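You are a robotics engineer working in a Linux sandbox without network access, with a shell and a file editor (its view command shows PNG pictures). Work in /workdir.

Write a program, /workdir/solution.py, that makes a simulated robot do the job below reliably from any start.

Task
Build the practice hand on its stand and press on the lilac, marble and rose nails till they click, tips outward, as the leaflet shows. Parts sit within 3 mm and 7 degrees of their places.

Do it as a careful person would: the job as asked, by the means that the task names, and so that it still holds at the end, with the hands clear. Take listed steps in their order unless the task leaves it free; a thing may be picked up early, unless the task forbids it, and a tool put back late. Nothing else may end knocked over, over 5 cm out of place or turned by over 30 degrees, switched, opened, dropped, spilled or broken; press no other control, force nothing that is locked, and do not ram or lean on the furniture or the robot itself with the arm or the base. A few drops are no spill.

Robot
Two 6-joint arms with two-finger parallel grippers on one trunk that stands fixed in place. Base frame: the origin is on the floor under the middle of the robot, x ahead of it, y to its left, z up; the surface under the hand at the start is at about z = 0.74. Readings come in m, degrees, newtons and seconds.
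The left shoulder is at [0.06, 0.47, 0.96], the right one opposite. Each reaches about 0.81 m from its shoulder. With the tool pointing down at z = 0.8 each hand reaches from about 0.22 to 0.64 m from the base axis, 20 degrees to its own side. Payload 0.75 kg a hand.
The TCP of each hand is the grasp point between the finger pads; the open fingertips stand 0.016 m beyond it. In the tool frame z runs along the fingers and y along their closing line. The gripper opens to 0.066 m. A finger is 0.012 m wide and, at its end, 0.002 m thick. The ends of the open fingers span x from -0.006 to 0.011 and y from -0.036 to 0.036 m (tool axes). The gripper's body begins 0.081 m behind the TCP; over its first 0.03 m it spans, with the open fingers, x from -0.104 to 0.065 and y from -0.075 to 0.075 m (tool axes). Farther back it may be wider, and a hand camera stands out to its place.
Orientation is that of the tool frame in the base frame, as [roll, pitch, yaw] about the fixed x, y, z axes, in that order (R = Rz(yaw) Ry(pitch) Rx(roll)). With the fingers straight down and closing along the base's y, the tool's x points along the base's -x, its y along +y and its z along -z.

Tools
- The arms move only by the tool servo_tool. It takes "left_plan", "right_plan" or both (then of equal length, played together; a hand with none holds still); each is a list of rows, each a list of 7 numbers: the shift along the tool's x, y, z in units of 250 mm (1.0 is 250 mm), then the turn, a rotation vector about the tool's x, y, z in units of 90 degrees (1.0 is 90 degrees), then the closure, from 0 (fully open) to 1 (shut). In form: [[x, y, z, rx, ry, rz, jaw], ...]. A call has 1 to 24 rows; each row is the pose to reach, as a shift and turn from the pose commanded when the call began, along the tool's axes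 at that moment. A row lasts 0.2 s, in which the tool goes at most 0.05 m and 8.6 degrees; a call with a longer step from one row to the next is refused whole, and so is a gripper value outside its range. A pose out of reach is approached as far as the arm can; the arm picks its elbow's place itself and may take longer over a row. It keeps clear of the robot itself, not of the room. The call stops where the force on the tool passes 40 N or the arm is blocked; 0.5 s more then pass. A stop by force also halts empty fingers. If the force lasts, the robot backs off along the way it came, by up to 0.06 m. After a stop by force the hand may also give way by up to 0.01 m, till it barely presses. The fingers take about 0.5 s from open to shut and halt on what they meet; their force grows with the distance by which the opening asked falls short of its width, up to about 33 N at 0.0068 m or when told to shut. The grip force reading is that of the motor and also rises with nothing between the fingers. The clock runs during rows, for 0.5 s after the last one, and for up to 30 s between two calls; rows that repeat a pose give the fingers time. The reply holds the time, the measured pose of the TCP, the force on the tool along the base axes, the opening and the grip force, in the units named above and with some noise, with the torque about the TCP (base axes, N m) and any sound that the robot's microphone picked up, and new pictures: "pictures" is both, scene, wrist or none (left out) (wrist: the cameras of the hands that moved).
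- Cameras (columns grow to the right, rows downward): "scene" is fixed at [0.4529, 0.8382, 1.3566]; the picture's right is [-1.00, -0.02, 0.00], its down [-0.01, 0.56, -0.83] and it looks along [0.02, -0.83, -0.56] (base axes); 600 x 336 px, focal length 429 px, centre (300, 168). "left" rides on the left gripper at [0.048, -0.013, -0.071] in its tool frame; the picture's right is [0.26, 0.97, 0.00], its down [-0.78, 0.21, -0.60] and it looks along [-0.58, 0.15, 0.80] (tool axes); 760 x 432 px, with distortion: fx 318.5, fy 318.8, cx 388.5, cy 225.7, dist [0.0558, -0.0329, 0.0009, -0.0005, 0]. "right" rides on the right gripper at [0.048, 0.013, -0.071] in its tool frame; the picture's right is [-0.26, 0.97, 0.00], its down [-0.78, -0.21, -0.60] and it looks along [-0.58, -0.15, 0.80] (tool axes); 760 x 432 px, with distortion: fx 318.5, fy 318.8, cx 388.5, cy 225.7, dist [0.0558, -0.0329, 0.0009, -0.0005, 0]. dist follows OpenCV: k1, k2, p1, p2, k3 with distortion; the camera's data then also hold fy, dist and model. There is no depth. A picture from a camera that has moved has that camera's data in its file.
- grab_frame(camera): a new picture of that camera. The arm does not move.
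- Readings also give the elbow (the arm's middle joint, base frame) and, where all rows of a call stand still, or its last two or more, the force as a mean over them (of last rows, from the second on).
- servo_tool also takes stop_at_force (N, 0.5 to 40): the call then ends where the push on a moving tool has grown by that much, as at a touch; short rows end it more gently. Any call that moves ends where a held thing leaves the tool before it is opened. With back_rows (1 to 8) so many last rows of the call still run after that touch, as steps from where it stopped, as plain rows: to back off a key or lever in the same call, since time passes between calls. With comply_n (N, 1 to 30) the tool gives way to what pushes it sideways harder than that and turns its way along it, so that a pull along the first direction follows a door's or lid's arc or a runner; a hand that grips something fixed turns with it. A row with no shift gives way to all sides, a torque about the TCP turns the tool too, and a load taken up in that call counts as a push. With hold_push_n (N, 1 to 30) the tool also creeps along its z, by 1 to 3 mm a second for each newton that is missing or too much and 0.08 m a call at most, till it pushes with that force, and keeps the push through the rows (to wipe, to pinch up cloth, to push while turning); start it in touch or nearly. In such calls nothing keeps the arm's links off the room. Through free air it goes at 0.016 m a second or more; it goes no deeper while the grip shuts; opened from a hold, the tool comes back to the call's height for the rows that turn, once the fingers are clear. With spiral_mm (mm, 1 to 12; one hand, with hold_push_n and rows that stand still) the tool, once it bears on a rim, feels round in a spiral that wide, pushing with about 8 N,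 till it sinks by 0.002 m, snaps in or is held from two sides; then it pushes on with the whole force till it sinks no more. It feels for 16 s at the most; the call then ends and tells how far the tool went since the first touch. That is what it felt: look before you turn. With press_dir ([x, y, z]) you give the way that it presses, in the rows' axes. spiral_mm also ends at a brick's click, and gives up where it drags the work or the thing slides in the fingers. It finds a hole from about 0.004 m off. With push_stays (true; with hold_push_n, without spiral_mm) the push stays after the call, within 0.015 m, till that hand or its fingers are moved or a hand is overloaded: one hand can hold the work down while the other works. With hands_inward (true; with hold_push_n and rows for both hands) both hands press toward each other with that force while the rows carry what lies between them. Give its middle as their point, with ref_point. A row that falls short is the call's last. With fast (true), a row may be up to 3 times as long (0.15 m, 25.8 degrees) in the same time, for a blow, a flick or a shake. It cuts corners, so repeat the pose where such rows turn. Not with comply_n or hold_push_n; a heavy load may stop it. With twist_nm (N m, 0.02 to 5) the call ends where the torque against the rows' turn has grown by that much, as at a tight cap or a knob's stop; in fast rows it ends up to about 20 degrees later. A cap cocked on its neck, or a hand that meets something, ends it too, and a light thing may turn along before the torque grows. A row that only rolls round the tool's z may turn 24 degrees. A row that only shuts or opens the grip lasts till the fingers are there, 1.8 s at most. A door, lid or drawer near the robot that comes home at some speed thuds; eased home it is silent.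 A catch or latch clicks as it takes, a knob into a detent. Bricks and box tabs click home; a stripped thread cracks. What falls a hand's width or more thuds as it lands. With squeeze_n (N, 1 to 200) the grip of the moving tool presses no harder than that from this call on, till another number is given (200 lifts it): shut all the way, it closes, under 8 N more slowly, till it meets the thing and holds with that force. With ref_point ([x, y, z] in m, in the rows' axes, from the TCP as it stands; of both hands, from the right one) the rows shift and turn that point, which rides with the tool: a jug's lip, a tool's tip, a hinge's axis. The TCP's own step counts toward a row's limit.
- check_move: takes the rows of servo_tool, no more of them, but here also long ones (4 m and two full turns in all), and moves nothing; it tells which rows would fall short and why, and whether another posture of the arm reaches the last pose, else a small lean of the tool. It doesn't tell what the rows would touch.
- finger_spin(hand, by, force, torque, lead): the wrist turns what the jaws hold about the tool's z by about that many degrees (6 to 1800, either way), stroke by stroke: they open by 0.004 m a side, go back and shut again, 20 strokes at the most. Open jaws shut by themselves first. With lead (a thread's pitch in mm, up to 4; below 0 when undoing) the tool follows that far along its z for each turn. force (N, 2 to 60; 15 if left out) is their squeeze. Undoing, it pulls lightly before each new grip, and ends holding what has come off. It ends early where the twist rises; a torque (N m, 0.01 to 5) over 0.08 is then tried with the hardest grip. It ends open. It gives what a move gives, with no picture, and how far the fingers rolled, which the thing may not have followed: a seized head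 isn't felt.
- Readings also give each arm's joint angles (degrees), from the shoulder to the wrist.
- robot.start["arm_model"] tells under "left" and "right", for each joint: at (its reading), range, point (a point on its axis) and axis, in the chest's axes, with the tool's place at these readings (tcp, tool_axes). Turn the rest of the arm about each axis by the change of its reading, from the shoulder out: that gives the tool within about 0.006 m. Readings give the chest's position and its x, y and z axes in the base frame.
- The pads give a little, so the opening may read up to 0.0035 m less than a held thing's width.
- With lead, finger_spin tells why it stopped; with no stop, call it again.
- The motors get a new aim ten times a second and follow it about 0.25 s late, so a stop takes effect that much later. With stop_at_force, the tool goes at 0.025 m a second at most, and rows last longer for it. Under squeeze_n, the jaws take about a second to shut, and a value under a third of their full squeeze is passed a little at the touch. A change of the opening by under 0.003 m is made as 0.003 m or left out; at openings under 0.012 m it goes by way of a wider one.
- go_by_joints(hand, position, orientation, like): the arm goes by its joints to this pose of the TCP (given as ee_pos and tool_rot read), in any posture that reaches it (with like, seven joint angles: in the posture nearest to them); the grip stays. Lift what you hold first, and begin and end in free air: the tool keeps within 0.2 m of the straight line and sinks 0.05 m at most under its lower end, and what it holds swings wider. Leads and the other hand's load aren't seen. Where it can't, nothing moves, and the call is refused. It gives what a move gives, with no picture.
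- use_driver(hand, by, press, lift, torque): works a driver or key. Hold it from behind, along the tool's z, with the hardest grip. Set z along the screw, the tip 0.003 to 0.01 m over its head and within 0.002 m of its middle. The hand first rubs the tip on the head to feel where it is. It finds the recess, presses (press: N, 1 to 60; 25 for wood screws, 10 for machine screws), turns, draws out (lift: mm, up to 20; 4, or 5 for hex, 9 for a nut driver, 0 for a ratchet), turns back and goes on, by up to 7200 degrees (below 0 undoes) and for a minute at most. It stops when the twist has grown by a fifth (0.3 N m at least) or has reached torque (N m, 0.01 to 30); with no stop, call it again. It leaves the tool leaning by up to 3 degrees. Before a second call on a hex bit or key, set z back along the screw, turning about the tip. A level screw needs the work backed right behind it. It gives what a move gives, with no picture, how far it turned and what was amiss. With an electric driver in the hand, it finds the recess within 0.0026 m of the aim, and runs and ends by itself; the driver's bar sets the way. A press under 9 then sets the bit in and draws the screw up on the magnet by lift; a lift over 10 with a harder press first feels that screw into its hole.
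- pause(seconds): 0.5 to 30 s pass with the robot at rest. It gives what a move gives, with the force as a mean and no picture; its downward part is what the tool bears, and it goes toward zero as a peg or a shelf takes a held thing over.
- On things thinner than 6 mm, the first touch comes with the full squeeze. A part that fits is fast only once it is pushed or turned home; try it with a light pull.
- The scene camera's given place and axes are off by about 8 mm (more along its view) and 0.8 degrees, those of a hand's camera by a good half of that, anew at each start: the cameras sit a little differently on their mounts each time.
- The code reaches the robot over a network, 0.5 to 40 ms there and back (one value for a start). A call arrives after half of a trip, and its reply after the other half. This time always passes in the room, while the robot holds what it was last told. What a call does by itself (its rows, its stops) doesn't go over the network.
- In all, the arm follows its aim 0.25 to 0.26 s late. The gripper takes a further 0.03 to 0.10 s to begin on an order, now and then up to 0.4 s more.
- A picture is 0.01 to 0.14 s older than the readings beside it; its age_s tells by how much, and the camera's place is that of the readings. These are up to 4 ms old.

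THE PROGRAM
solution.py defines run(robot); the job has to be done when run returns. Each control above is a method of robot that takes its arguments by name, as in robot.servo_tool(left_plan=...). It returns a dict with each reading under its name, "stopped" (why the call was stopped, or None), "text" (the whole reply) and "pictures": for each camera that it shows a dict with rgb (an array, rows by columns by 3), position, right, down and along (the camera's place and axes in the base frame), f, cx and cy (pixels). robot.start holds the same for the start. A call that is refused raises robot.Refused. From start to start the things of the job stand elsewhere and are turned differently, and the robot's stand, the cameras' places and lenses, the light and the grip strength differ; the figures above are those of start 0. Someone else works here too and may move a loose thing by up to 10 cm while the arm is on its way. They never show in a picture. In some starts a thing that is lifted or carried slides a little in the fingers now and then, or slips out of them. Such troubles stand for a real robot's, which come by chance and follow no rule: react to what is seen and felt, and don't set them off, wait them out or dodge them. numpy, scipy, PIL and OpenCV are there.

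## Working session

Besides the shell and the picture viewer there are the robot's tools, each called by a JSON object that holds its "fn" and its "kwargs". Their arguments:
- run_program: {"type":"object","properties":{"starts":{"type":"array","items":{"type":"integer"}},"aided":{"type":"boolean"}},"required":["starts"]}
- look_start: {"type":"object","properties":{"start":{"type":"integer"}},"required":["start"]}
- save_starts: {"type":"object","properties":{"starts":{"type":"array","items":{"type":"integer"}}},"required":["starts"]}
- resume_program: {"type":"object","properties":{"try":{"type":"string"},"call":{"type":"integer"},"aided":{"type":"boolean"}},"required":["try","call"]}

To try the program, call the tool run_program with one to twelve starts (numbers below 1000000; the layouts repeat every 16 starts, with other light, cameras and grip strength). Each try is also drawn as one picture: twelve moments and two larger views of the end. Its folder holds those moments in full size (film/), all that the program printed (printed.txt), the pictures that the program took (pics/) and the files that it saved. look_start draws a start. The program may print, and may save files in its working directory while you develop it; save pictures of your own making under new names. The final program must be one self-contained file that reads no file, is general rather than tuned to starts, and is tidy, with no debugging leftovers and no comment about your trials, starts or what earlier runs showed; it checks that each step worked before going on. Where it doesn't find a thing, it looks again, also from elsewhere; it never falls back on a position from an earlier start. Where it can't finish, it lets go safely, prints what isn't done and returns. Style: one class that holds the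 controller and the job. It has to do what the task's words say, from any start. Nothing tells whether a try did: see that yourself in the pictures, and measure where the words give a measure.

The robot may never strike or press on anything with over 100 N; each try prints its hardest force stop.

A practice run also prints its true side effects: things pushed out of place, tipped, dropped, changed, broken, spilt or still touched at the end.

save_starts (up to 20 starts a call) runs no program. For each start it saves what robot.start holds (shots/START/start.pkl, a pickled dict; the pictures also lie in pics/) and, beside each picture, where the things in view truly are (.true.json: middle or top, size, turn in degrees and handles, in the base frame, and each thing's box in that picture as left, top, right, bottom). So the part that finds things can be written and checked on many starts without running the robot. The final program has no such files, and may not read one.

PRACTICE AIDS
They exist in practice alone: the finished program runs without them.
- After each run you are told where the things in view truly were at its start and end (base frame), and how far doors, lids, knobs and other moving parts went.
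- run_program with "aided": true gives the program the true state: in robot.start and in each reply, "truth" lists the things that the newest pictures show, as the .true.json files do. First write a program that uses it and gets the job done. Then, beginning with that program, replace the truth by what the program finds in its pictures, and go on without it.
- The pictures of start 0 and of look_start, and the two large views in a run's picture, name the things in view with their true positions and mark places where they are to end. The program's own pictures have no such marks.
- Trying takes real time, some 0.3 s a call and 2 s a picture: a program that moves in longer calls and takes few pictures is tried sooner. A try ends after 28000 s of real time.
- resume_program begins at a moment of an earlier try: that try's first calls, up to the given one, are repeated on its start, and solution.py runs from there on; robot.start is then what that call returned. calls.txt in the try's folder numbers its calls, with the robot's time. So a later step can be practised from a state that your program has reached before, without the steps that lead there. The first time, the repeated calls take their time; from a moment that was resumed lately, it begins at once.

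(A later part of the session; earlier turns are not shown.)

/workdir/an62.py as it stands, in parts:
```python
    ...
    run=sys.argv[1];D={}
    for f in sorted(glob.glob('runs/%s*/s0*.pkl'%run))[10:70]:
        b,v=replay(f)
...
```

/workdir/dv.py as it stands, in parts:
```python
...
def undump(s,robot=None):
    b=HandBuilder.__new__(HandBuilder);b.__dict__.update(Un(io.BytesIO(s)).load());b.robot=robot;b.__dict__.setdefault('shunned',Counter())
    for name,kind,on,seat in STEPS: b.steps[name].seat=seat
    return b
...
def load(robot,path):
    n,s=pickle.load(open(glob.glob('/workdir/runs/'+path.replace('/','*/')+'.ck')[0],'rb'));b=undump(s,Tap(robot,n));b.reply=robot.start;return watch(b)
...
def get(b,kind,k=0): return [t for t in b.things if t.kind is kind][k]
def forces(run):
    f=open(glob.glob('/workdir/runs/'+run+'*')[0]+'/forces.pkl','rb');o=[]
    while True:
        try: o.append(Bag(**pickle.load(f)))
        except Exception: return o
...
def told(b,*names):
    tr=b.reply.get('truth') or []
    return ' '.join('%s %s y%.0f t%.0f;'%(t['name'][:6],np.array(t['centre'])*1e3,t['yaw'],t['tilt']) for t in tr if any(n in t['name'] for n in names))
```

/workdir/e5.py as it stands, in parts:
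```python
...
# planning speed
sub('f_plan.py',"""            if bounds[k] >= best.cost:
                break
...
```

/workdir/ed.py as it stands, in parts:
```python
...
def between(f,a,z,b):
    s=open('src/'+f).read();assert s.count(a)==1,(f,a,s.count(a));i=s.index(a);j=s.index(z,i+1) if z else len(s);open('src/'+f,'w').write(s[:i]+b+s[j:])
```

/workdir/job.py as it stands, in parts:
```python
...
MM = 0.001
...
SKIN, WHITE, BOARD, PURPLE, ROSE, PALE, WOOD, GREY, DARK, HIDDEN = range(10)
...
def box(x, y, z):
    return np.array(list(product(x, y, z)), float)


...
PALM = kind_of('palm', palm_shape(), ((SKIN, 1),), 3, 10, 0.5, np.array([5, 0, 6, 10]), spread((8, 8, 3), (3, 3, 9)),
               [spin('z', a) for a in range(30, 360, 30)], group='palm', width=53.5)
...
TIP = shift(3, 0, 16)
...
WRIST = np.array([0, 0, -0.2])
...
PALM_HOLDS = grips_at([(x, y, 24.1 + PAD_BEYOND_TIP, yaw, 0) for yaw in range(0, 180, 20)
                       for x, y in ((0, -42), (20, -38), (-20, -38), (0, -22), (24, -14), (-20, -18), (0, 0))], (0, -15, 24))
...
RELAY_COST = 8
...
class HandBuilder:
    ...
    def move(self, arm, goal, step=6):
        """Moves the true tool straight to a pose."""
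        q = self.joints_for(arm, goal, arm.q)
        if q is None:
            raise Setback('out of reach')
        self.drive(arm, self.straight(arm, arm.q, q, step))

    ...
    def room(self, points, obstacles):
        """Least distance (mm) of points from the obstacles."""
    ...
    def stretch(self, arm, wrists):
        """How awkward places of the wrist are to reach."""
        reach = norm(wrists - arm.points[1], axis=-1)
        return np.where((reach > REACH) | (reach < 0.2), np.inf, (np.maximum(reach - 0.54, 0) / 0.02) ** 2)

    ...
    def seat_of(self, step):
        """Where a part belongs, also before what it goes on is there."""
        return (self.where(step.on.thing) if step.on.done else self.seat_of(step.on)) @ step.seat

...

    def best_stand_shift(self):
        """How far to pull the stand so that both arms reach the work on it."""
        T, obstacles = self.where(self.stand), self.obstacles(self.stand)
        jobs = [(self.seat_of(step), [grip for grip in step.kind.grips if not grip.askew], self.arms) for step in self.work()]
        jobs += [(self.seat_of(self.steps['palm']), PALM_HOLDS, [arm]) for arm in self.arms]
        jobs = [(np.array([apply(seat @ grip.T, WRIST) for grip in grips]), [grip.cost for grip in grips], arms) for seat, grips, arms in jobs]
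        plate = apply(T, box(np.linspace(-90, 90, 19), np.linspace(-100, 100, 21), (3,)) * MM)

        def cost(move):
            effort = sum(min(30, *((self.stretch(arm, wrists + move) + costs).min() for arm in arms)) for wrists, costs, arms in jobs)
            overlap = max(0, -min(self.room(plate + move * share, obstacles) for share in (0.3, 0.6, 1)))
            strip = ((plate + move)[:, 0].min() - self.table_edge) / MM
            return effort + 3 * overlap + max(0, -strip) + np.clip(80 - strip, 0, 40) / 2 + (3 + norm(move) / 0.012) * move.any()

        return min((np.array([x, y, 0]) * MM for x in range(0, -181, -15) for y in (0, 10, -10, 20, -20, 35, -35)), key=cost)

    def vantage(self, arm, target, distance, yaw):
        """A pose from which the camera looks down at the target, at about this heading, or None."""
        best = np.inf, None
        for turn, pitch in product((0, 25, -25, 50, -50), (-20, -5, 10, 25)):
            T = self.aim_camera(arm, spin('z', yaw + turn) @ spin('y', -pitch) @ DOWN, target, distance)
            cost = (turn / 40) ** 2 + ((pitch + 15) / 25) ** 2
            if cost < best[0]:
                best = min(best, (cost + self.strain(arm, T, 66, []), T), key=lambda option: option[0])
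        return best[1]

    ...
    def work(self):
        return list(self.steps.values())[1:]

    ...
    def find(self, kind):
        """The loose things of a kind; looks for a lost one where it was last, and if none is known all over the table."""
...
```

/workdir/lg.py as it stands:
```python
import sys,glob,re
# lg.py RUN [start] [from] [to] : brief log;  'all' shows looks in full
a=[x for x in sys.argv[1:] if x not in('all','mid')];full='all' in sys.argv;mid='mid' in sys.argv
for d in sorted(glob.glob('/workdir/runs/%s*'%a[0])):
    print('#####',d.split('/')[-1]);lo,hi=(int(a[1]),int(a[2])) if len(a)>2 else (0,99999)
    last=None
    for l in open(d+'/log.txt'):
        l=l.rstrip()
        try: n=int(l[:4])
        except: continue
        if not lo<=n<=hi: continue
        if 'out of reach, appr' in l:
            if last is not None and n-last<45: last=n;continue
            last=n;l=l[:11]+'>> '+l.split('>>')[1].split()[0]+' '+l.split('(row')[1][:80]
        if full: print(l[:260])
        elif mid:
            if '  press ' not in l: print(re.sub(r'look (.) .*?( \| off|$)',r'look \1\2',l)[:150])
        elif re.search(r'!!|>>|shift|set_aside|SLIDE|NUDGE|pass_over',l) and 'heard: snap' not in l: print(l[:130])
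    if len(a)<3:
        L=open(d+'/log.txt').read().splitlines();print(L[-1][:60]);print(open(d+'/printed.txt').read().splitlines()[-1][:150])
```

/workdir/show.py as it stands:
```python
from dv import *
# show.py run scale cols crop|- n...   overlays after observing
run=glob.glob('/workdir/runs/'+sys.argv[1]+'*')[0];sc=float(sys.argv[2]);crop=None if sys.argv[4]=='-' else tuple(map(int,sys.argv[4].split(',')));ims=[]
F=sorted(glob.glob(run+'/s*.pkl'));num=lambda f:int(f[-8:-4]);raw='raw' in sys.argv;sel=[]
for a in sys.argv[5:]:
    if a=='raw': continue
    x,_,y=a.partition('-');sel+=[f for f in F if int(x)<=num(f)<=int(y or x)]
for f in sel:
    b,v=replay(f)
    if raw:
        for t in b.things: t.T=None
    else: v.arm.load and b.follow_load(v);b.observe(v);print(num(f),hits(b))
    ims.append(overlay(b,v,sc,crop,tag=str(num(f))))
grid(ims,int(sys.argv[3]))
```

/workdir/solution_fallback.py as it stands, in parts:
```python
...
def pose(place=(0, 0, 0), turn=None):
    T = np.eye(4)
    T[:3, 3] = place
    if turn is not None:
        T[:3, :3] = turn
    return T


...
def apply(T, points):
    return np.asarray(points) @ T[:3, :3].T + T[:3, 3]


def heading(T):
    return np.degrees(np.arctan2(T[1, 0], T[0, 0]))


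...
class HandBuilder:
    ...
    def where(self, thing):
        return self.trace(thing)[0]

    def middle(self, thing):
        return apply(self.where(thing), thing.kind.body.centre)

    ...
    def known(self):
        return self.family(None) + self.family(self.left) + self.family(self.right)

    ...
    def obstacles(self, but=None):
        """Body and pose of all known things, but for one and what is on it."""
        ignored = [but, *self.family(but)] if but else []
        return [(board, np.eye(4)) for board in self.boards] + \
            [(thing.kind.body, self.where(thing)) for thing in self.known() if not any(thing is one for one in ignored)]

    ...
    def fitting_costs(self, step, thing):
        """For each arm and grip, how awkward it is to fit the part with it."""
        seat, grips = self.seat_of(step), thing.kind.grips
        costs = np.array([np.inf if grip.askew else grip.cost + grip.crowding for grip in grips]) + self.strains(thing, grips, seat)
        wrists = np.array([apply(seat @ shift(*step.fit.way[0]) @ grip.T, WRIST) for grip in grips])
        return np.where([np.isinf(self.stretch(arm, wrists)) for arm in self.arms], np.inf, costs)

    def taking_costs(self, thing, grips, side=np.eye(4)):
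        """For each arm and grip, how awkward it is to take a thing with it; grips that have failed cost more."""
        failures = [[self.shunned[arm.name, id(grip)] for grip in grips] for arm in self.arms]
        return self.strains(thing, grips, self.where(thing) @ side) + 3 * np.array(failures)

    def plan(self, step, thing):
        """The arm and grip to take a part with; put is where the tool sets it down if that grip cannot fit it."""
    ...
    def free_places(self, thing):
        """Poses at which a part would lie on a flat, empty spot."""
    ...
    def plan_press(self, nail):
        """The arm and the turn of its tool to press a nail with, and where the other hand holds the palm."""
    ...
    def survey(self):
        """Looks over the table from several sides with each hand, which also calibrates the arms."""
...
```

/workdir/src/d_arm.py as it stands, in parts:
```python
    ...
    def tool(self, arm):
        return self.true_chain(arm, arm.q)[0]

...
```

View /workdir/v/a.png

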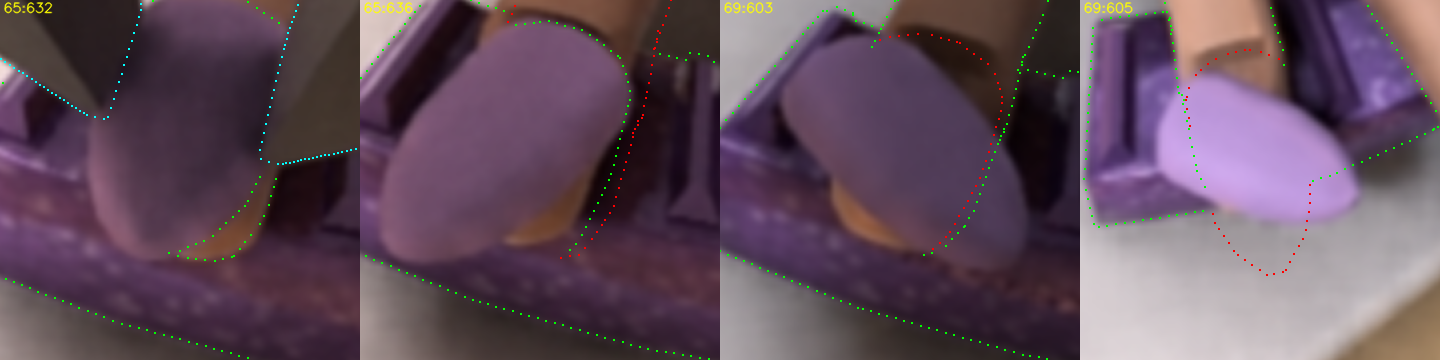

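```bash
cd /workdir && python3 lg.py 053_start78 25 75 mid | head -40; python3 lg.py 053_start73 | head -40; python3 show.py 053_start78 0.7 2 - $(ls runs/053_start78 | grep -o '^s0[0-9]*' | sed 's/s//' | sed -n '4p;9p;10p;20p' | tr '\n' ' ')
```

```text
##### 053_start78
  30  110s edge 0.260 stand -14,-9,-0|-1|t0/0  cradle -11,-4,-2|-1|t5/4  palm -10,-8,-1|-1|t0/0  long finger LOST  medium -19,-8,2|-0|t0/0  medium fin
  30  111s shift [-45. -20.   0.]
  30  111s grasp stand left cost 5 lean 40 at [495.   -5.6 740. ]
  32  123s   look l
  34  145s   look l
  43  156s   width 35.8 [ 0.4 -0.  -0.6 -0.1 -1.2 -0.1]
  44  160s let_go
  46  162s review
  48  171s   look l
  48  171s == cradle bar failures 0
  48  173s grasp cradle bar left cost 1 lean 20 at [315.2 146.  742.8]
  50  183s   look l
  52  189s   look l
  59  197s   width 23.0 [ 0.5  0.1 -1.  -0.1 -1.4 -0. ]
  59  197s present
  61  202s   look l
  64  217s   look l | off [ 0.4 -1.2 31.  -0.2 -2.8  0.2]
  66  224s   look l | off [-0.5 -0.3 13.9 -0.2 -1.5 -0.3]
  69  231s   aligned  | off [ 0.2  0.3 11.3  1.  -0.9  0.6]
  70  234s   aligned  | off [ 0.2  0.1  6.1  0.  -0.1 -0.1]
  72  241s   look l | off [ 0.7  0.8  4.2  0.5 -0.5  0. ]
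  74  247s   look l | off [ 0.4  0.4  7.7  0.3 -0.2  0.2]
##### 053_start73
  30  123s shift [-45.  20.   0.]
 612 1459s    >> stopped in row 15 (right hand): the held thing left the tool; the commanded pose is now the measured one
 612 1459s   !! in present the rose nail slipped out
 620 1482s   !! in grasp the rose nail is not where it was
 640 1516s    >> stopped in row 6 (right hand): the held thing left the tool; the commanded pose is now the measured one
 640 1516s   !! in put_down the rose nail slipped out
 650 1536s   !! in grasp the rose nail is not where it was
 681 1585s   !! in fetch the rose nail cannot be gripped as it lies
 687 1600s   !! in grasp the rose nail is not where it was
 707 1628s   !! in grasp the jaws did not close on the rose nail as they should
 723 1666s   !! in grasp the rose nail is not where it was
 754 1716s   !! in fetch the rose nail cannot be gripped as it lies
 858 1955s     thumb nail [ 0.5  0.1  0.2 -0.1  0.2  1.6]
The hand is built and all five nails have clicked.
12 
26 stan:0.84/0.6 palm:0.84/1.0
29 stan:0.88/0.3 palm:0.72/1.0
74 stan:0.65/0.2 crad:0.83/0.5
```

View /workdir/v/a.png

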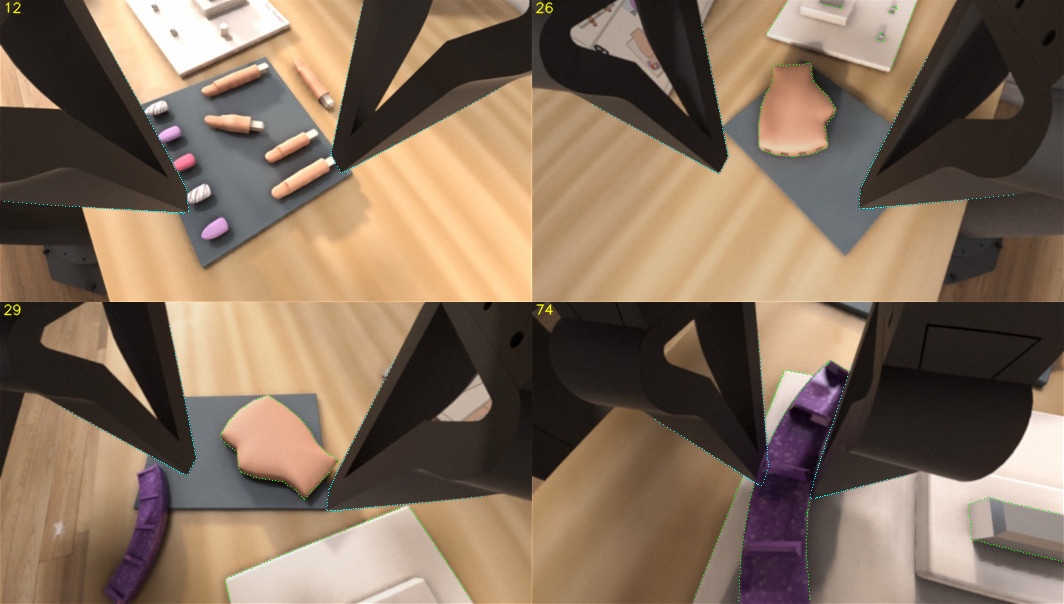

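```bash
cd /workdir && cat > an73.py <<'E'
from dv import *
n,s=pickle.load(open('runs/053_start78/palm.ck','rb'));b=undump(s)
st=b.steps['palm'];t=get(b,PALM);print(n,b.where(t)[:3,3],heading(b.where(t)),b.where(b.stand)[:3,3]*1e3,heading(b.where(b.stand)),b.leaflet*1e3,b.table_edge)
g=PALM.grips
print('give',b.fitting_costs(st,t));print('take',b.taking_costs(t,g))
t0=time.time();P=b.free_places(t);print(len(P),time.time()-t0)
print([ (np.round(apply(T,B.centre),3),B.radius) for B,T in b.obstacles() if BOARD in B.tones])
print(b.plan(st,t).cost)
E
python3 an73.py; python3 lg.py 053_start78 75 110 mid | head -20
```

```text
102 [0.5 0.2 0.7] -150.29466906748493 [457.1 -15.5 740. ] -83.60592725101655 [619.4  27.7] 0.2600000000000001
give [[ inf  inf  inf  inf  inf  inf  inf  inf  inf  inf  inf  inf  inf  inf  inf  inf  inf  inf  inf  inf  inf  inf  inf  inf  inf  inf]
 [ inf  inf  inf  inf  inf  inf  inf  inf  inf  inf 12.1 11.4  inf  inf  9.9  9.1  inf  inf  inf  inf  inf  inf  inf  inf  inf  inf]]
take [[inf inf inf inf inf 4.8 0.4 0.  0.  0.  0.6 3.1 inf inf 3.9 0.8 0.  0.  0.  0.1 3.5 inf inf inf inf inf]
 [inf inf inf inf inf inf inf inf inf inf inf inf inf inf inf inf inf inf inf inf inf inf inf inf inf inf]]
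2 1.2159640789031982
[(array([ 0.4, -0.2,  0.7]), np.float64(0.1474966111019144)), (array([0.4, 0.2, 0.7]), np.float64(0.12543110185060488))]
inf
##### 053_start78
  77  252s   aligned  | off [-0.1 -0.1  8.9  0.1  0.   0. ]
  79  257s   aligned  | off [-0.3  0.   5.4 -0.1  0.1  0.1]
  81  261s   look l | off [ 0.7  0.4  3.1  0.3 -1.4 -0.1]
  86  273s   look l | off [ 0.7  0.5  2.   0.3 -2.1  0.1]
  90  284s   look l | off [ 0.9  0.5  1.8  0.2 -1.8  0.1]
  95  295s   look l | off [ 1.2  0.8  1.7  0.2 -1.5  0.1]
  95  295s let_go
  99  305s   look l | off [ 1.8  1.   2.3  0.6 -0.9  0.4]
  99  305s review
 102  313s   look l | off [0.3 1.2 1.2 1.6 0.1 0.2]
 102  313s == DONE cradle bar [ 0.3  0.6  0.5  0.3 -0.1  0. ]
 102  313s == palm failures 0
 102  315s   !! in fetch the palm cannot be gripped as it lies
 102  315s recover
 102  315s review
 105  335s   look r
 105  335s == palm failures 1
 105  338s   !! in fetch the palm cannot be gripped as it lies
 105  338s recover
```

```bash
cd /workdir && for s in 64 66 68 70 74 75 77; do python3 lg.py 053_start$s | cut -c1-120; done; python3 lg.py 053_start75 28 70 mid | head -30; grep -l "stand is not where" runs/0[45]*/log.txt
```

```text
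##### 053_start64
  29  151s shift [0. 0. 0.]
  42  183s    >> stopped in row 7 (left hand): the held thing left the tool; the commanded pose is now the measured one
  42  183s   !! in present the cradle bar slipped out
 631 1501s   !! in install the thumb nail does not sit in its place
 736 1747s     thumb nail [ 0.3  1.6  0.6 -1.4 -2.  -4.5]
The hand is built and all five nails have clicked.
##### 053_start66
  29  133s shift [-45.  10.   0.]
 131  359s   !! in grasp the long finger is not where it was
 147  406s pass_over
 634 1460s   !! in install the little nail does not sit in its place
 862 1977s     thumb nail [ 0.2 -0.5  0.1 -1.2 -0.8  1.7]
The hand is built and all five nails have clicked.
##### 053_start68
  29  145s shift [-30.   0.   0.]
 106  294s    >> stopped in row 6 (left hand): the held thing left the tool; the commanded pose is now the measured one
 106  294s   !! in put_down the palm slipped out
 681 1590s   !! in press_on the little nail did not click
 851 1975s     thumb nail [-0.1 -0.6  0.4  0.1  1.   0.4]
The hand is built and all five nails have clicked.
##### 053_start70
  30  121s shift [-30.  20.   0.]
 107  294s    >> stopped in row 6 (left hand): the held thing left the tool; the commanded pose is now the measured one
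 107  294s   !! in present the palm slipped out
 779 1803s   !! in install the little finger does not sit in its place
 807 1873s     thumb nail [ 0.6 -0.2  0.6 -0.4  0.8  1.3]
The hand is built and all five nails have clicked.
##### 053_start74
  29  146s shift [0. 0. 0.]
 426 1109s   !! in install the ring nail does not sit in its place
 475 1200s   !! in install the ring nail does not sit in its place
 672 1599s   !! in install the little nail does not sit in its place
 839 1968s     thumb nail [ 0.5 -0.2  0.6 -1.1 -0.5  0.9]
The hand is built and all five nails have clicked.
##### 053_start75
  30  126s shift [-60.  20.   0.]
  36  141s   !! in grasp the stand is not where it was
  40  161s shift [0. 0. 0.]
 775 1830s   !! in install the little finger does not sit in its place
 824 1927s     thumb nail [ 0.8  0.4 -0.7  0.9  1.8 -2.8]
The hand is built and all five nails have clicked.
##### 053_start77
  30  141s shift [-30.  35.   0.]
 734 1682s     thumb nail [ 0.5 -0.4  0.4 -0.7  0.2  1.1]
The hand is built and all five nails have clicked.
##### 053_start75
  30  125s edge 0.266 stand -1,2,-0|0|t0/0  cradle -3,2,-1|-0|t2/0  palm -2,3,-1|0|t0/0  long f 1,2,0|0|t0/0  medium 0,2,0|0|t0/0  medium 0,2,1|0|t7/1
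  30  126s shift [-60.  20.   0.]
  30  126s grasp stand left cost 5 lean 40 at [517.9  14.1 739.9]
  34  136s   look l
  36  141s   look l
  36  141s   !! in grasp the stand is not where it was
  36  141s recover
  37  142s review
  40  159s   look l
  40  161s shift [0. 0. 0.]
  40  161s == cradle bar failures 0
  40  170s grasp cradle bar left cost 0 lean 2 at [324.8 223.  744.9]
  42  176s   look l
  44  179s   look l
  51  187s   width 23.099999999999998 [-0.   0.1 -0.  -0.   0.2  0. ]
  51  187s present
  53  191s   look l
  56  204s   look l | off [-1.3 -1.  28.1 -0.3 -0.4 -0.2]
  58  209s   look l | off [ 1.  -1.8 12.7 -0.  -0.  -0.3]
  61  215s   aligned  | off [-0.3 -0.6 10.9  0.2  0.1 -0.4]
  63  219s   aligned  | off [-0.7 -0.2  6.   0.   0.2 -0.1]
  65  224s   look l | off [ 0.3  0.6  1.5  0.1 -0.2 -0.2]
runs/041_start48/log.txt
runs/041_start52/log.txt
runs/053_start75/log.txt
```

```bash
cd /workdir && python3 - <<'E'
from ed import *
between('f_plan.py','    def best_stand_shift(self):','    def vantage(','''    def best_stand_shift(self):
        """How far to pull the stand so that the arms reach the work on it, the palm's seat with the arm that can fetch the palm."""
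        T, obstacles, palm = self.where(self.stand), self.obstacles(self.stand), self.steps['palm']
        take = self.taking_costs(self.find(PALM)[0], PALM.grips)
        take = np.minimum(take, np.minimum(take.min(1, keepdims=True), RELAY_COST) + RELAY_COST)
        jobs = [(step, step.kind.grips, take * 2 if step is palm else 0) for step in self.work() if not step.done]
        jobs += [(palm, PALM_HOLDS, np.array(barred)) for barred in ([[0], [np.inf]], [[np.inf], [0]])]
        jobs = [(np.array([apply(self.seat_of(step) @ grip.T, WRIST) for grip in grips]),
                 np.array([np.inf if grip.askew else grip.cost for grip in grips]) + extra) for step, grips, extra in jobs]
        plate = apply(T, box(np.linspace(-90, 90, 19), np.linspace(-100, 100, 21), (3,)) * MM)

        def cost(move):
            effort = sum(min(60, np.min([self.stretch(arm, wrists + move) for arm in self.arms] + costs)) for wrists, costs in jobs)
            overlap = max(0, -min(self.room(plate + move * share, obstacles) for share in (0.3, 0.6, 1)))
            strip = ((plate + move)[:, 0].min() - self.table_edge) / MM
            return effort + 3 * overlap + max(0, -strip) + np.clip(80 - strip, 0, 40) / 2 + (3 + norm(move) / 0.012) * move.any()

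        return min((np.array([x, y, 0]) * MM for x in range(0, -181, -15) for y in (0, 10, -10, 20, -20, 35, -35, 50, -50)), key=cost)

''')
E
cat ed.py; ./build.sh; grep -n "def best_stand_shift" -A3 job.py | head; grep -n "def vantage" job.py; ls runs/*/survey.ck | sed 's/.*runs.//; s/.survey.ck//' | awk -F_start '{print $2%16, $0}' | sort -n | awk '{a[$1]=$2} END{for(k in a) print k, a[k]}' | sort -n | tr '\n' ';'
```

```text
import os;os.chdir('/workdir')
def sub(f,a,b):
    s=open('src/'+f).read();assert s.count(a)==1,(f,a,s.count(a));open('src/'+f,'w').write(s.replace(a,b))
def between(f,a,z,b):
    s=open('src/'+f).read();assert s.count(a)==1,(f,a,s.count(a));i=s.index(a);j=s.index(z,i+1) if z else len(s);open('src/'+f,'w').write(s[:i]+b+s[j:])
1375:    def best_stand_shift(self):
1376-        """How far to pull the stand so that the arms reach the work on it, the palm's seat with the arm that can fetch the palm."""
1377-        T, obstacles, palm = self.where(self.stand), self.obstacles(self.stand), self.steps['palm']
1378-        take = self.taking_costs(self.find(PALM)[0], PALM.grips)
1394:    def vantage(self, arm, target, distance, yaw):
0 053_start64;1 053_start65;2 053_start66;3 053_start67;4 053_start68;5 053_start69;6 053_start70;7 041_start55;8 041_start56;9 053_start73;10 053_start74;11 053_start75;12 041_start60;13 053_start77;14 053_start78;15 032_start15;
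```

```bash
cd /workdir && cat > an74.py <<'E'
from dv import *
# plans of the whole job, offline, from the survey
for run in sys.argv[1:]:
    n,s=pickle.load(open(glob.glob('runs/%s*/survey.ck'%run)[0],'rb'));b=undump(s)
    for t in b.things: t.__dict__.setdefault('shown',1);t.__dict__.setdefault('last',None)
    t0=time.time();mv=b.best_stand_shift();o='%s L%d at %s shift %s:'%(run,int(run.split('start')[1])%16,b.stand.T[:2,3]*1e3,mv[:2]*1e3);b.stand.T=pose(mv)@b.stand.T
    again=b.best_stand_shift()
    if again.any(): o+=' AGAIN %s'%(again*1e3)
    for st in b.work():
        ts=[t for t in b.known() if t.kind is st.kind and t.parent is None]
        if not ts:
            t=next(t for t in b.things if t.kind is st.kind and t.T is None);o+=' ?'
        else:
            t,p=min(((t,b.plan(st,t)) for t in ts),key=lambda x:x[1].cost)
            o+=' %.0f%s'%(p.cost,'' if np.isinf(p.cost) else p.arm.name[0]+('R' if p.put is not None else 'T' if p.then else ''))
        t.T,t.parent=st.seat,st.on.thing;st.thing=t;st.done=True
        if st.kind.group=='nail':
            p=b.plan_press(t);o+='/%.0f'%p.cost
    print(o,'%.0fs'%(time.time()-t0),flush=True)
E
(python3 an74.py 053_start64 053_start65 053_start66 053_start67 053_start68 053_start69 053_start70 041_start55 > v/o1.txt 2>&1 &  python3 an74.py 053_start78 041_start56 053_start73 053_start74 053_start75 041_start60 053_start77 032_start15 > v/o2.txt 2>&1; wait); cat v/o1.txt v/o2.txt | cut -c1-220
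```

```text
053_start64 L0 at [452.2  59.4] shift [0. 0.]: 0l 2l 2r 1r 9rR 9rR 1r 2r/9 ?/12 2r/10 11rR/12 2r/10 55s
053_start65 L1 at [490.8  38.4] shift [-30.   0.]: 0l 4l 15rR 1r 11rR 9rR 1r 2r/10 11rR/10 2r/10 11rR/12 2r/11 53s
053_start66 L2 at [547.7  66.3] shift [-45.  20.]: 0l 6l 10rR 4r 9rR 27rR 3r 8r/11 11rR/16 3r/10 11rR/16 3r/11 66s
053_start67 L3 at [473.2  67.6] shift [0. 0.]: 0l 3l 4r 2r 9rR 9rR 2r 3r/8 ?/13 2r/9 ?/14 2r/10 58s
053_start68 L4 at [537.1  49.1] shift [-30.  50.]: 0l 10l 10rR 5r 13rR 9rR 4r 7r/11 11rR/19 3r/10 11rR/16 3r/10 53s
053_start69 L5 at [472.1  54. ] shift [0. 0.]: 0l 4l 3r 1r 9rR 9rR 12rR 2r/9 8r/13 2r/10 ?/13 2r/10 46s
053_start70 L6 at [491.7   7.8] shift [-30.  20.]: 0l 5l 1r 1r 7r 10rR 1r 2r/10 5r/10 2r/10 11rR/12 2r/11 37s
041_start55 L7 at [453.7  71.8] shift [0. 0.]: 0l 2l 5r 2r 9rR 9rR 12rR 2r/9 ?/12 2r/10 ?/13 2r/11 49s
053_start78 L14 at [495.   -5.6] shift [-45.  20.]: 0l 7l ? 4r ? ? ? ?/10 ?/9 ?/10 ?/11 ?/11 23s
041_start56 L8 at [476.8  54.7] shift [0. 0.]: 0l 4l 7r 1r 9rR 9rR 2r 2r/9 10r/13 2r/10 11rR/13 2r/10 54s
053_start73 L9 at [499.4   7.6] shift [-45.  20.]: 0l 5l 1r 0r 11rR 9rR 1r 2r/9 3r/10 2r/11 12rR/12 3r/11 56s
053_start74 L10 at [450.   62.4] shift [0. 0.]: 0l 2l 4r 1r 9rR 9rR 1r 2r/9 ?/11 2r/10 ?/12 2r/11 50s
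053_start75 L11 at [517.9  14.1] shift [-60.  20.]: 0l 4l 3r 1r 9rR 9rR 1r 2r/10 12rR/10 2r/10 12rR/13 3r/12 44s
041_start60 L12 at [518.1  16.9] shift [-75.  50.]: AGAIN [ 0. 50.  0.] 8l 0l 10rR 10rR 12rR 12rR 11rR 22rR/25 22rR/26 21rR/19 22rR/20 11rR/10 61s
053_start77 L13 at [496.8  -8.6] shift [-30.  35.]: 0l 8l 2r 1r 9rR 10rR 1r 2r/10 11rR/10 2r/10 11rR/12 2r/11 43s
032_start15 L15 at [480.1  81.9] shift [0. 0.]: 0l 3l 9rR 3r 9rR 10rR 2r 7r/12 10rR/13 2r/10 11rR/15 2r/10 48s
```

```bash
cd /workdir && python3 lg.py 053_start73 605 790 mid | grep -v "recover\|== thumb\|review" | cut -c1-110; cat > an75.py <<'E'
from dv import *
# truth and estimate of a kind over the pictures
run,name,lo,hi=sys.argv[1],sys.argv[2].replace('_',' '),int(sys.argv[3]),int(sys.argv[4]);last=None
for f in sorted(glob.glob('runs/%s*/s0*.pkl'%run)+glob.glob('runs/%s*/s1*.pkl'%run)):
    n=int(f[-8:-4])
    if not lo<=n<=hi: continue
    s,h,p,tr=pickle.load(open(f,'rb'));b=undump(s)
    t=' '.join('%s y%.0f t%.0f'%(np.round(np.array(t['centre'])*1e3).astype(int),t['yaw'],t['tilt']) for t in tr or [] if name in t['name'])
    e=' '.join('%s y%.0f t%.0f h%.2f'%(np.round(b.middle(t)*1e3).astype(int),heading(b.where(t)),np.degrees(np.arccos(b.where(t)[2,2])),t.hit) for t in b.known() if name in t.kind.name)
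    if (t,e)!=last: print(n,h[0],'true',t,'| est before',e)
    last=t,e
E
python3 an75.py 053_start73 rose 605 790
```

```text
##### 053_start73
 609 1452s   width 12.7 [-0.1  0.4  0.3  0.2  0.   0. ]
 609 1452s present
 611 1455s   look r
 612 1459s    >> stopped in row 15 (right hand): the held thing left the tool; the commanded pose is now the m
 612 1459s   !! in present the rose nail slipped out
 616 1469s   look l
 616 1471s grasp rose nail right cost 13 lean 17 at [505.9 -71.5 757.5] relay
 620 1481s   look r
 620 1482s   !! in grasp the rose nail is not where it was
 624 1492s   look l
 624 1494s grasp rose nail right cost 14 lean 25 at [523.5 -89.4 739.7] relay
 627 1503s   look r
 629 1506s   look r
 638 1513s   width 12.7 [-0.2 -1.9 -1.1 -0.6  0.  -0.1]
 638 1513s put_down [ 472.  -159.5  747. ]
 640 1516s    >> stopped in row 6 (right hand): the held thing left the tool; the commanded pose is now the me
 640 1516s   !! in put_down the rose nail slipped out
 645 1525s   look l
 645 1527s grasp rose nail right cost 12 lean 24 at [516.  -62.3 753.7] relay
 650 1536s   look r
 650 1536s   !! in grasp the rose nail is not where it was
 654 1545s   look l
 654 1546s grasp rose nail right cost 13 lean 31 at [530.8 -74.  739.8] relay
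 658 1555s   look r
 660 1558s   look r
 670 1566s   width 12.7 [-0.2 -1.5 -1.5 -0.5 -0.  -0.1]
 670 1566s put_down [ 472.  -159.5  747.7]
 676 1575s let_go
 681 1583s   look r
 681 1585s   !! in fetch the rose nail cannot be gripped as it lies
 684 1593s   look l
 684 1593s grasp rose nail right cost 2 lean 19 at [ 462.  -139.   757.1]
 687 1600s   look r
 687 1600s   !! in grasp the rose nail is not where it was
 691 1608s   look l
 691 1609s grasp rose nail right cost 4 lean 27 at [ 468.9 -149.1  749.3]
 694 1616s   look r
 696 1619s   look r
 707 1628s   !! in grasp the jaws did not close on the rose nail as they should
 712 1639s   look l
 716 1647s   look r
 718 1653s   look r
 721 1660s   look r
 721 1661s grasp rose nail right cost 13 lean 5 at [ 609.5 -322.8  755.8]
 723 1666s   look r
 723 1666s   !! in grasp the rose nail is not where it was
 727 1673s   look l
 727 1675s grasp rose nail right cost 16 lean 10 at [ 620.2 -336.9  742.2] relay
 731 1683s   look r
 733 1686s   look r
 742 1694s   width 12.7 [-0.1 -2.1  0.5 -0.6  0.  -0. ]
 742 1694s put_down [ 522.  -276.   745.7]
 749 1706s let_go
 754 1712s   look r
 754 1716s   !! in fetch the rose nail cannot be gripped as it lies
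 757 1727s   look l
 760 1736s   look r
 760 1737s grasp rose nail right cost 4 lean 14 at [ 512.2 -276.3  746.3]
 762 1741s   look r
 764 1744s   look r
 774 1754s   width 12.6 [-0.1  1.5 -0.6  0.6  0.   0. ]
 774 1754s present
 777 1758s   look r
 779 1768s   look r | off [-0.6 -0.2 24.5  1.2 -1.  -0.5]
 781 1778s   look r | off [-0.2 -3.   5.8  0.   0.4 -0.4]
 783 1785s   aligned  | off [-0.  -0.4  3.2  0.6  0.4 -0.1]
 784 1789s   look r | off [ 0.2 -0.4  3.4  0.5  0.5  0.1]
 784 1789s let_go
 788 1797s   look r | off [ 0.3 -0.3  1.5 -0.  -0.1  1.7]
 788 1797s press_on
 790 1810s   look r | off [ 0.4 -0.3  1.5  0.1 -0.1  1.5]
 790 1810s hold_palm
611 r true [ 371 -221  773] y-91 t1 | est before [ 370 -226  773] y-91 t0 h0.86
616 l true [523 -82 742] y132 t0 | est before 
620 r true [523 -82 742] y132 t0 | est before [506 -72 760] y137 t2 h0.73
624 l true [523 -82 742] y132 t0 | est before [523 -90 743] y134 t1 h0.76
627 r true [523 -82 742] y132 t0 | est before [523 -89 742] y134 t1 h0.83
629 r true [523 -82 742] y132 t0 | est before [523 -90 743] y134 t0 h0.83
645 l true [531 -67 742] y176 t0 | est before 
650 r true [531 -67 742] y176 t0 | est before [516 -62 756] y175 t0 h0.80
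654 l true [531 -67 742] y176 t0 | est before [531 -74 743] y176 t1 h0.76
658 r true [531 -67 742] y176 t0 | est before [531 -74 742] y176 t1 h0.79
660 r true [531 -67 742] y176 t0 | est before [531 -74 743] y177 t0 h0.79
681 r true [ 472 -146  748] y-150 t0 | est before 
687 r true [ 472 -146  748] y-150 t0 | est before [ 462 -139  760] y-152 t5 h0.83
691 l true [ 472 -146  748] y-150 t0 | est before [ 469 -148  753] y-153 t5 h0.83
694 r true [ 472 -146  748] y-150 t0 | est before [ 469 -149  752] y-153 t5 h0.85
696 r true [ 472 -146  748] y-150 t0 | est before [ 469 -149  751] y-153 t5 h0.80
712 l true [ 623 -331  742] y178 t0 | est before [ 470 -151  750] y-154 t4 h0.73
716 r true [ 623 -331  742] y178 t0 | est before 
723 r true [ 623 -331  742] y178 t0 | est before [ 610 -323  758] y-180 t4 h0.83
727 l true [ 623 -331  742] y178 t0 | est before [ 620 -337  745] y177 t2 h0.82
733 r true [ 623 -331  742] y178 t0 | est before [ 620 -339  743] y177 t0 h0.83
754 r true [ 515 -269  748] y-91 t0 | est before 
762 r true [ 515 -269  748] y-91 t0 | est before [ 512 -276  749] y-92 t2 h0.82
764 r true [ 515 -269  748] y-91 t0 | est before [ 514 -276  746] y-93 t2 h0.84
777 r true [ 516 -271  762] y-93 t0 | est before [ 513 -277  761] y-94 t4 h0.84
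779 r true [449 -47 804] y-28 t4 | est before [448 -54 805] y-30 t1 h0.78
781 r true [448 -50 785] y-28 t2 | est before [448 -56 785] y-29 t0 h0.85
784 r true [450 -47 782] y-28 t3 | est before [449 -54 783] y-29 t1 h0.84
788 r true [450 -48 782] y-27 t0 | est before [449 -54 781] y-29 t1 h0.84
790 r true [450 -48 782] y-27 t0 | est before [450 -54 781] y-27 t1 h0.67
```

```bash
cd /workdir && cat > an76.py <<'E'
from dv import *
run,n0,n1=sys.argv[1],int(sys.argv[2]),int(sys.argv[3])
for f in forces(run):
    if n0<=f.n<=n1: print(f.n,f.arm[0],f.who[-3:-1],'w%.1f'%f.w,(f.tool@TIP)[:3,3]*1e3,'z',f.tool[:3,2]*10,'y',f.tool[:3,1]*10,np.array(f.f))
E
python3 an76.py 053_start73 696 708;python3 an75.py 053_start65 rose 689 813; python3 lg.py 053_start65 689 813 mid | grep "grasp\|put_d\|width\|>>" | cut -c1-110; python3 show.py 053_start73 0.7 2 - 694 696
```

```text
696 r ['reach_for', 'look'] w65.9 [ 471.2 -151.6  772. ] z [ 2.  -4.  -8.9] y [ 8.9  4.5 -0. ] [-3.3 -4.1 -1.1]
697 r ['grasp', 'reach_for'] w20.9 [ 471.2 -151.4  772.3] z [ 2. -4. -9.] y [8.9 4.5 0. ] [ 2.   2.3 -1.3]
698 r ['reach_for', 'settle'] w20.9 [ 473.9 -154.4  769. ] z [ 2.1 -4.2 -8.8] y [9.  4.4 0.1] [0.9 0.1 1.5]
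699 r ['reach_for', 'settle'] w20.9 [ 471.8 -153.9  763.8] z [ 2.1 -4.2 -8.8] y [9.  4.4 0.1] [ 0.6  0.4 -0.3]
700 r ['reach_for', 'move'] w20.9 [ 469.3 -156.1  750.2] z [ 2.2 -4.2 -8.8] y [8.9 4.5 0.1] [-2.  -2.6 -1.2]
701 r ['reach_for', 'settle'] w20.9 [ 471.7 -154.6  753.1] z [ 2.5 -4.3 -8.7] y [8.9 4.5 0.4] [ 3.1  2.8 -0.5]
702 r ['reach_for', 'bear_down'] w20.9 [ 468.5 -152.8  750.9] z [ 2.3 -4.2 -8.8] y [8.9 4.5 0.2] [ 2.2  3.3 -0.1]
703 r ['reach_for', 'bear_down'] w20.9 [ 468.7 -153.4  749.3] z [ 2.2 -4.1 -8.9] y [9.  4.4 0.1] [3.3 5.1 0.9]
704 r ['reach_for', 'bear_down'] w21.0 [ 468.9 -153.4  748.6] z [ 2.1 -4.1 -8.9] y [9.  4.4 0.1] [2.8 3.1 5.3]
705 r ['fetch', 'grasp'] w0.0 [ 469.1 -152.6  748.3] z [ 2.1 -4.1 -8.9] y [9.  4.4 0.1] [1.6 2.4 5.2]
706 r ['fetch', 'grasp'] w0.0 [ 469.1 -152.6  748.3] z [ 2.1 -4.1 -8.9] y [9.  4.4 0.1] [0.5 3.1 5.3]
707 r ['fetch', 'grasp'] w25.1 [ 469.3 -152.9  748.7] z [ 2.2 -4.1 -8.9] y [9.  4.4 0.1] [-5.7 -5.7  1.6]
708 r ['attempt', 'recover'] w24.9 [ 469.4 -152.9  748.8] z [ 2.1 -4.1 -8.9] y [9.  4.4 0.1] [ 5.7  5.4 -0.1]
689 r true [458 -28 784] y-40 t2 | est before [464 -33 784] y-40 t1 h0.84
693 r true  | est before [464 -33 781] y-41 t0 h0.81
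695 r true  | est before [464 -33 781] y-41 t1 h0.00
699 l true  | est before [464 -33 781] y-41 t1 h0.03
703 r true [ 385 -108  748] y-34 t0 | est before 
705 r true [ 385 -108  748] y-34 t0 | est before [ 390 -113  750] y-33 t1 h0.73
707 r true [ 385 -108  748] y-34 t0 | est before [ 391 -112  749] y-37 t7 h0.77
728 l true [ 387 -104  748] y-35 t0 | est before [ 390 -113  750] y-36 t6 h0.71
734 r true [ 387 -104  748] y-35 t0 | est before [ 393 -109  749] y-34 t6 h0.66
751 l true [ 393 -104  748] y-36 t0 | est before [ 392 -109  749] y-33 t5 h0.66
757 r true [ 393 -104  748] y-36 t0 | est before [ 398 -109  749] y-30 t1 h0.71
776 l true [407 -85 748] y-29 t0 | est before [ 398 -109  749] y-32 t0 h0.67
780 r true [407 -85 748] y-29 t0 | est before [ 398 -110  749] y-32 t0 h0.67
784 l true [407 -85 748] y-29 t0 | est before [411 -91 749] y-29 t0 h0.68
789 r true [407 -85 748] y-29 t0 | est before [412 -91 749] y-28 t0 h0.74
803 r true [408 -86 762] y-26 t0 | est before [412 -93 762] y-27 t0 h0.77
805 r true [459 -27 803] y-40 t1 | est before [464 -33 804] y-41 t1 h0.82
807 r true [457 -29 788] y-40 t2 | est before [463 -35 788] y-41 t2 h0.82
811 r true [459 -27 784] y-40 t2 | est before [464 -33 784] y-41 t2 h0.84
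812 r true [459 -27 784] y-40 t2 | est before [464 -33 784] y-41 t2 h0.82
813 r true [459 -27 784] y-40 t2 | est before [464 -33 784] y-41 t2 h0.84
 703 1604s grasp rose nail right cost 4 lean 25 at [ 389.9 -112.6  747.6]
 723 1630s   !! in grasp the jaws did not close on the rose nail as they should
 728 1641s grasp rose nail right cost 4 lean 10 at [ 389.9 -113.2  747. ]
 746 1664s   !! in grasp the jaws did not close on the rose nail as they should
 751 1675s grasp rose nail right cost 5 lean 19 at [ 392.3 -109.1  746.7]
 771 1702s    >> stopped in row 1 (right hand): the force on the tool passed its limit at 40 N (the readings a
 771 1702s   !! in grasp the right hand was stopped
 776 1712s grasp rose nail right cost 7 lean 16 at [ 397.9 -109.5  746. ]
 780 1721s   !! in grasp the rose nail is not where it was
 784 1733s grasp rose nail right cost 6 lean 32 at [410.9 -91.5 746.6]
 800 1758s   width 11.799999999999999 [-0.   1.2 -1.4  0.2 -0.  -0.1]
694 rose:0.80/1.0
696 rose:0.73/1.0
```

View /workdir/v/a.png

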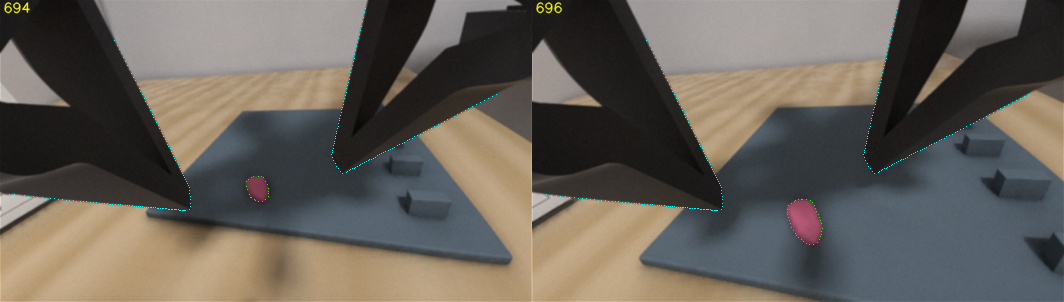

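```bash
cd /workdir && python3 an76.py 053_start65 712 723 | cut -c1-130; python3 show.py 053_start65 0.7 2 - 707 734
```

```text
712 r ['reach_for', 'settle'] w20.2 [ 393.9 -107.5  756.1] z [ 1.9  2.5 -9.5] y [-8.1  5.8 -0. ] [-4.8 -4.1 12.2]
713 r ['reach_for', 'settle'] w20.4 [ 394.  -107.4  756.3] z [ 1.9  2.5 -9.5] y [-8.1  5.8 -0.1] [-3.8 -3.9  5.6]
714 r ['reach_for', 'settle'] w20.2 [ 393.5 -109.6  755.8] z [ 1.8  2.4 -9.5] y [-8.1  5.8 -0.1] [1.9 2.8 2.7]
715 r ['reach_for', 'settle'] w20.2 [ 391.6 -109.6  755.1] z [ 1.7  2.4 -9.5] y [-8.1  5.8 -0. ] [-1.3 -0.7  1. ]
716 r ['reach_for', 'settle'] w20.2 [ 392.1 -110.5  754.8] z [ 1.8  2.4 -9.6] y [-8.1  5.8 -0.1] [1.9 1.9 2. ]
717 r ['reach_for', 'settle'] w20.2 [ 392.2 -111.1  754.8] z [ 1.8  2.3 -9.6] y [-8.1  5.9 -0.1] [-1.8 -0.2  1.3]
718 r ['reach_for', 'bear_down'] w20.2 [ 391.1 -109.9  754.5] z [ 1.7  2.4 -9.5] y [-8.2  5.8 -0. ] [-0.7 -0.7  2.7]
719 r ['reach_for', 'bear_down'] w20.2 [ 390.  -112.3  750.3] z [ 1.7  2.3 -9.6] y [-8.1  5.8 -0. ] [-3.5 -2.9  2. ]
720 r ['reach_for', 'bear_down'] w20.2 [ 389.8 -112.6  747.6] z [ 1.7  2.3 -9.6] y [-8.1  5.8 -0. ] [-1.2 -0.3  4.6]
721 r ['fetch', 'grasp'] w0.0 [ 390.7 -111.7  750.4] z [ 1.7  2.4 -9.6] y [-8.1  5.8 -0.1] [-1.  -1.3  7.8]
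722 r ['fetch', 'grasp'] w0.0 [ 390.7 -111.6  750.4] z [ 1.7  2.4 -9.6] y [-8.1  5.8 -0.1] [-2.3 -0.9  8.4]
723 r ['fetch', 'grasp'] w25.0 [ 389.8 -112.8  747.6] z [ 1.7  2.3 -9.6] y [-8.1  5.8 -0. ] [-1.7 -0.3  4.6]
707 stan:0.78/0.3 crad:0.57/0.3 palm:0.78/0.7 medi:0.51/0.3 shor:0.76/0.2 thum:0.74/0.5 rose:0.71/1.0
734 stan:0.85/0.2 crad:0.58/0.4 palm:0.78/0.6 medi:0.61/0.3 lila:0.86/0.5 shor:0.80/0.3 thum:0.72/0.6 rose:0.66/1.0
```

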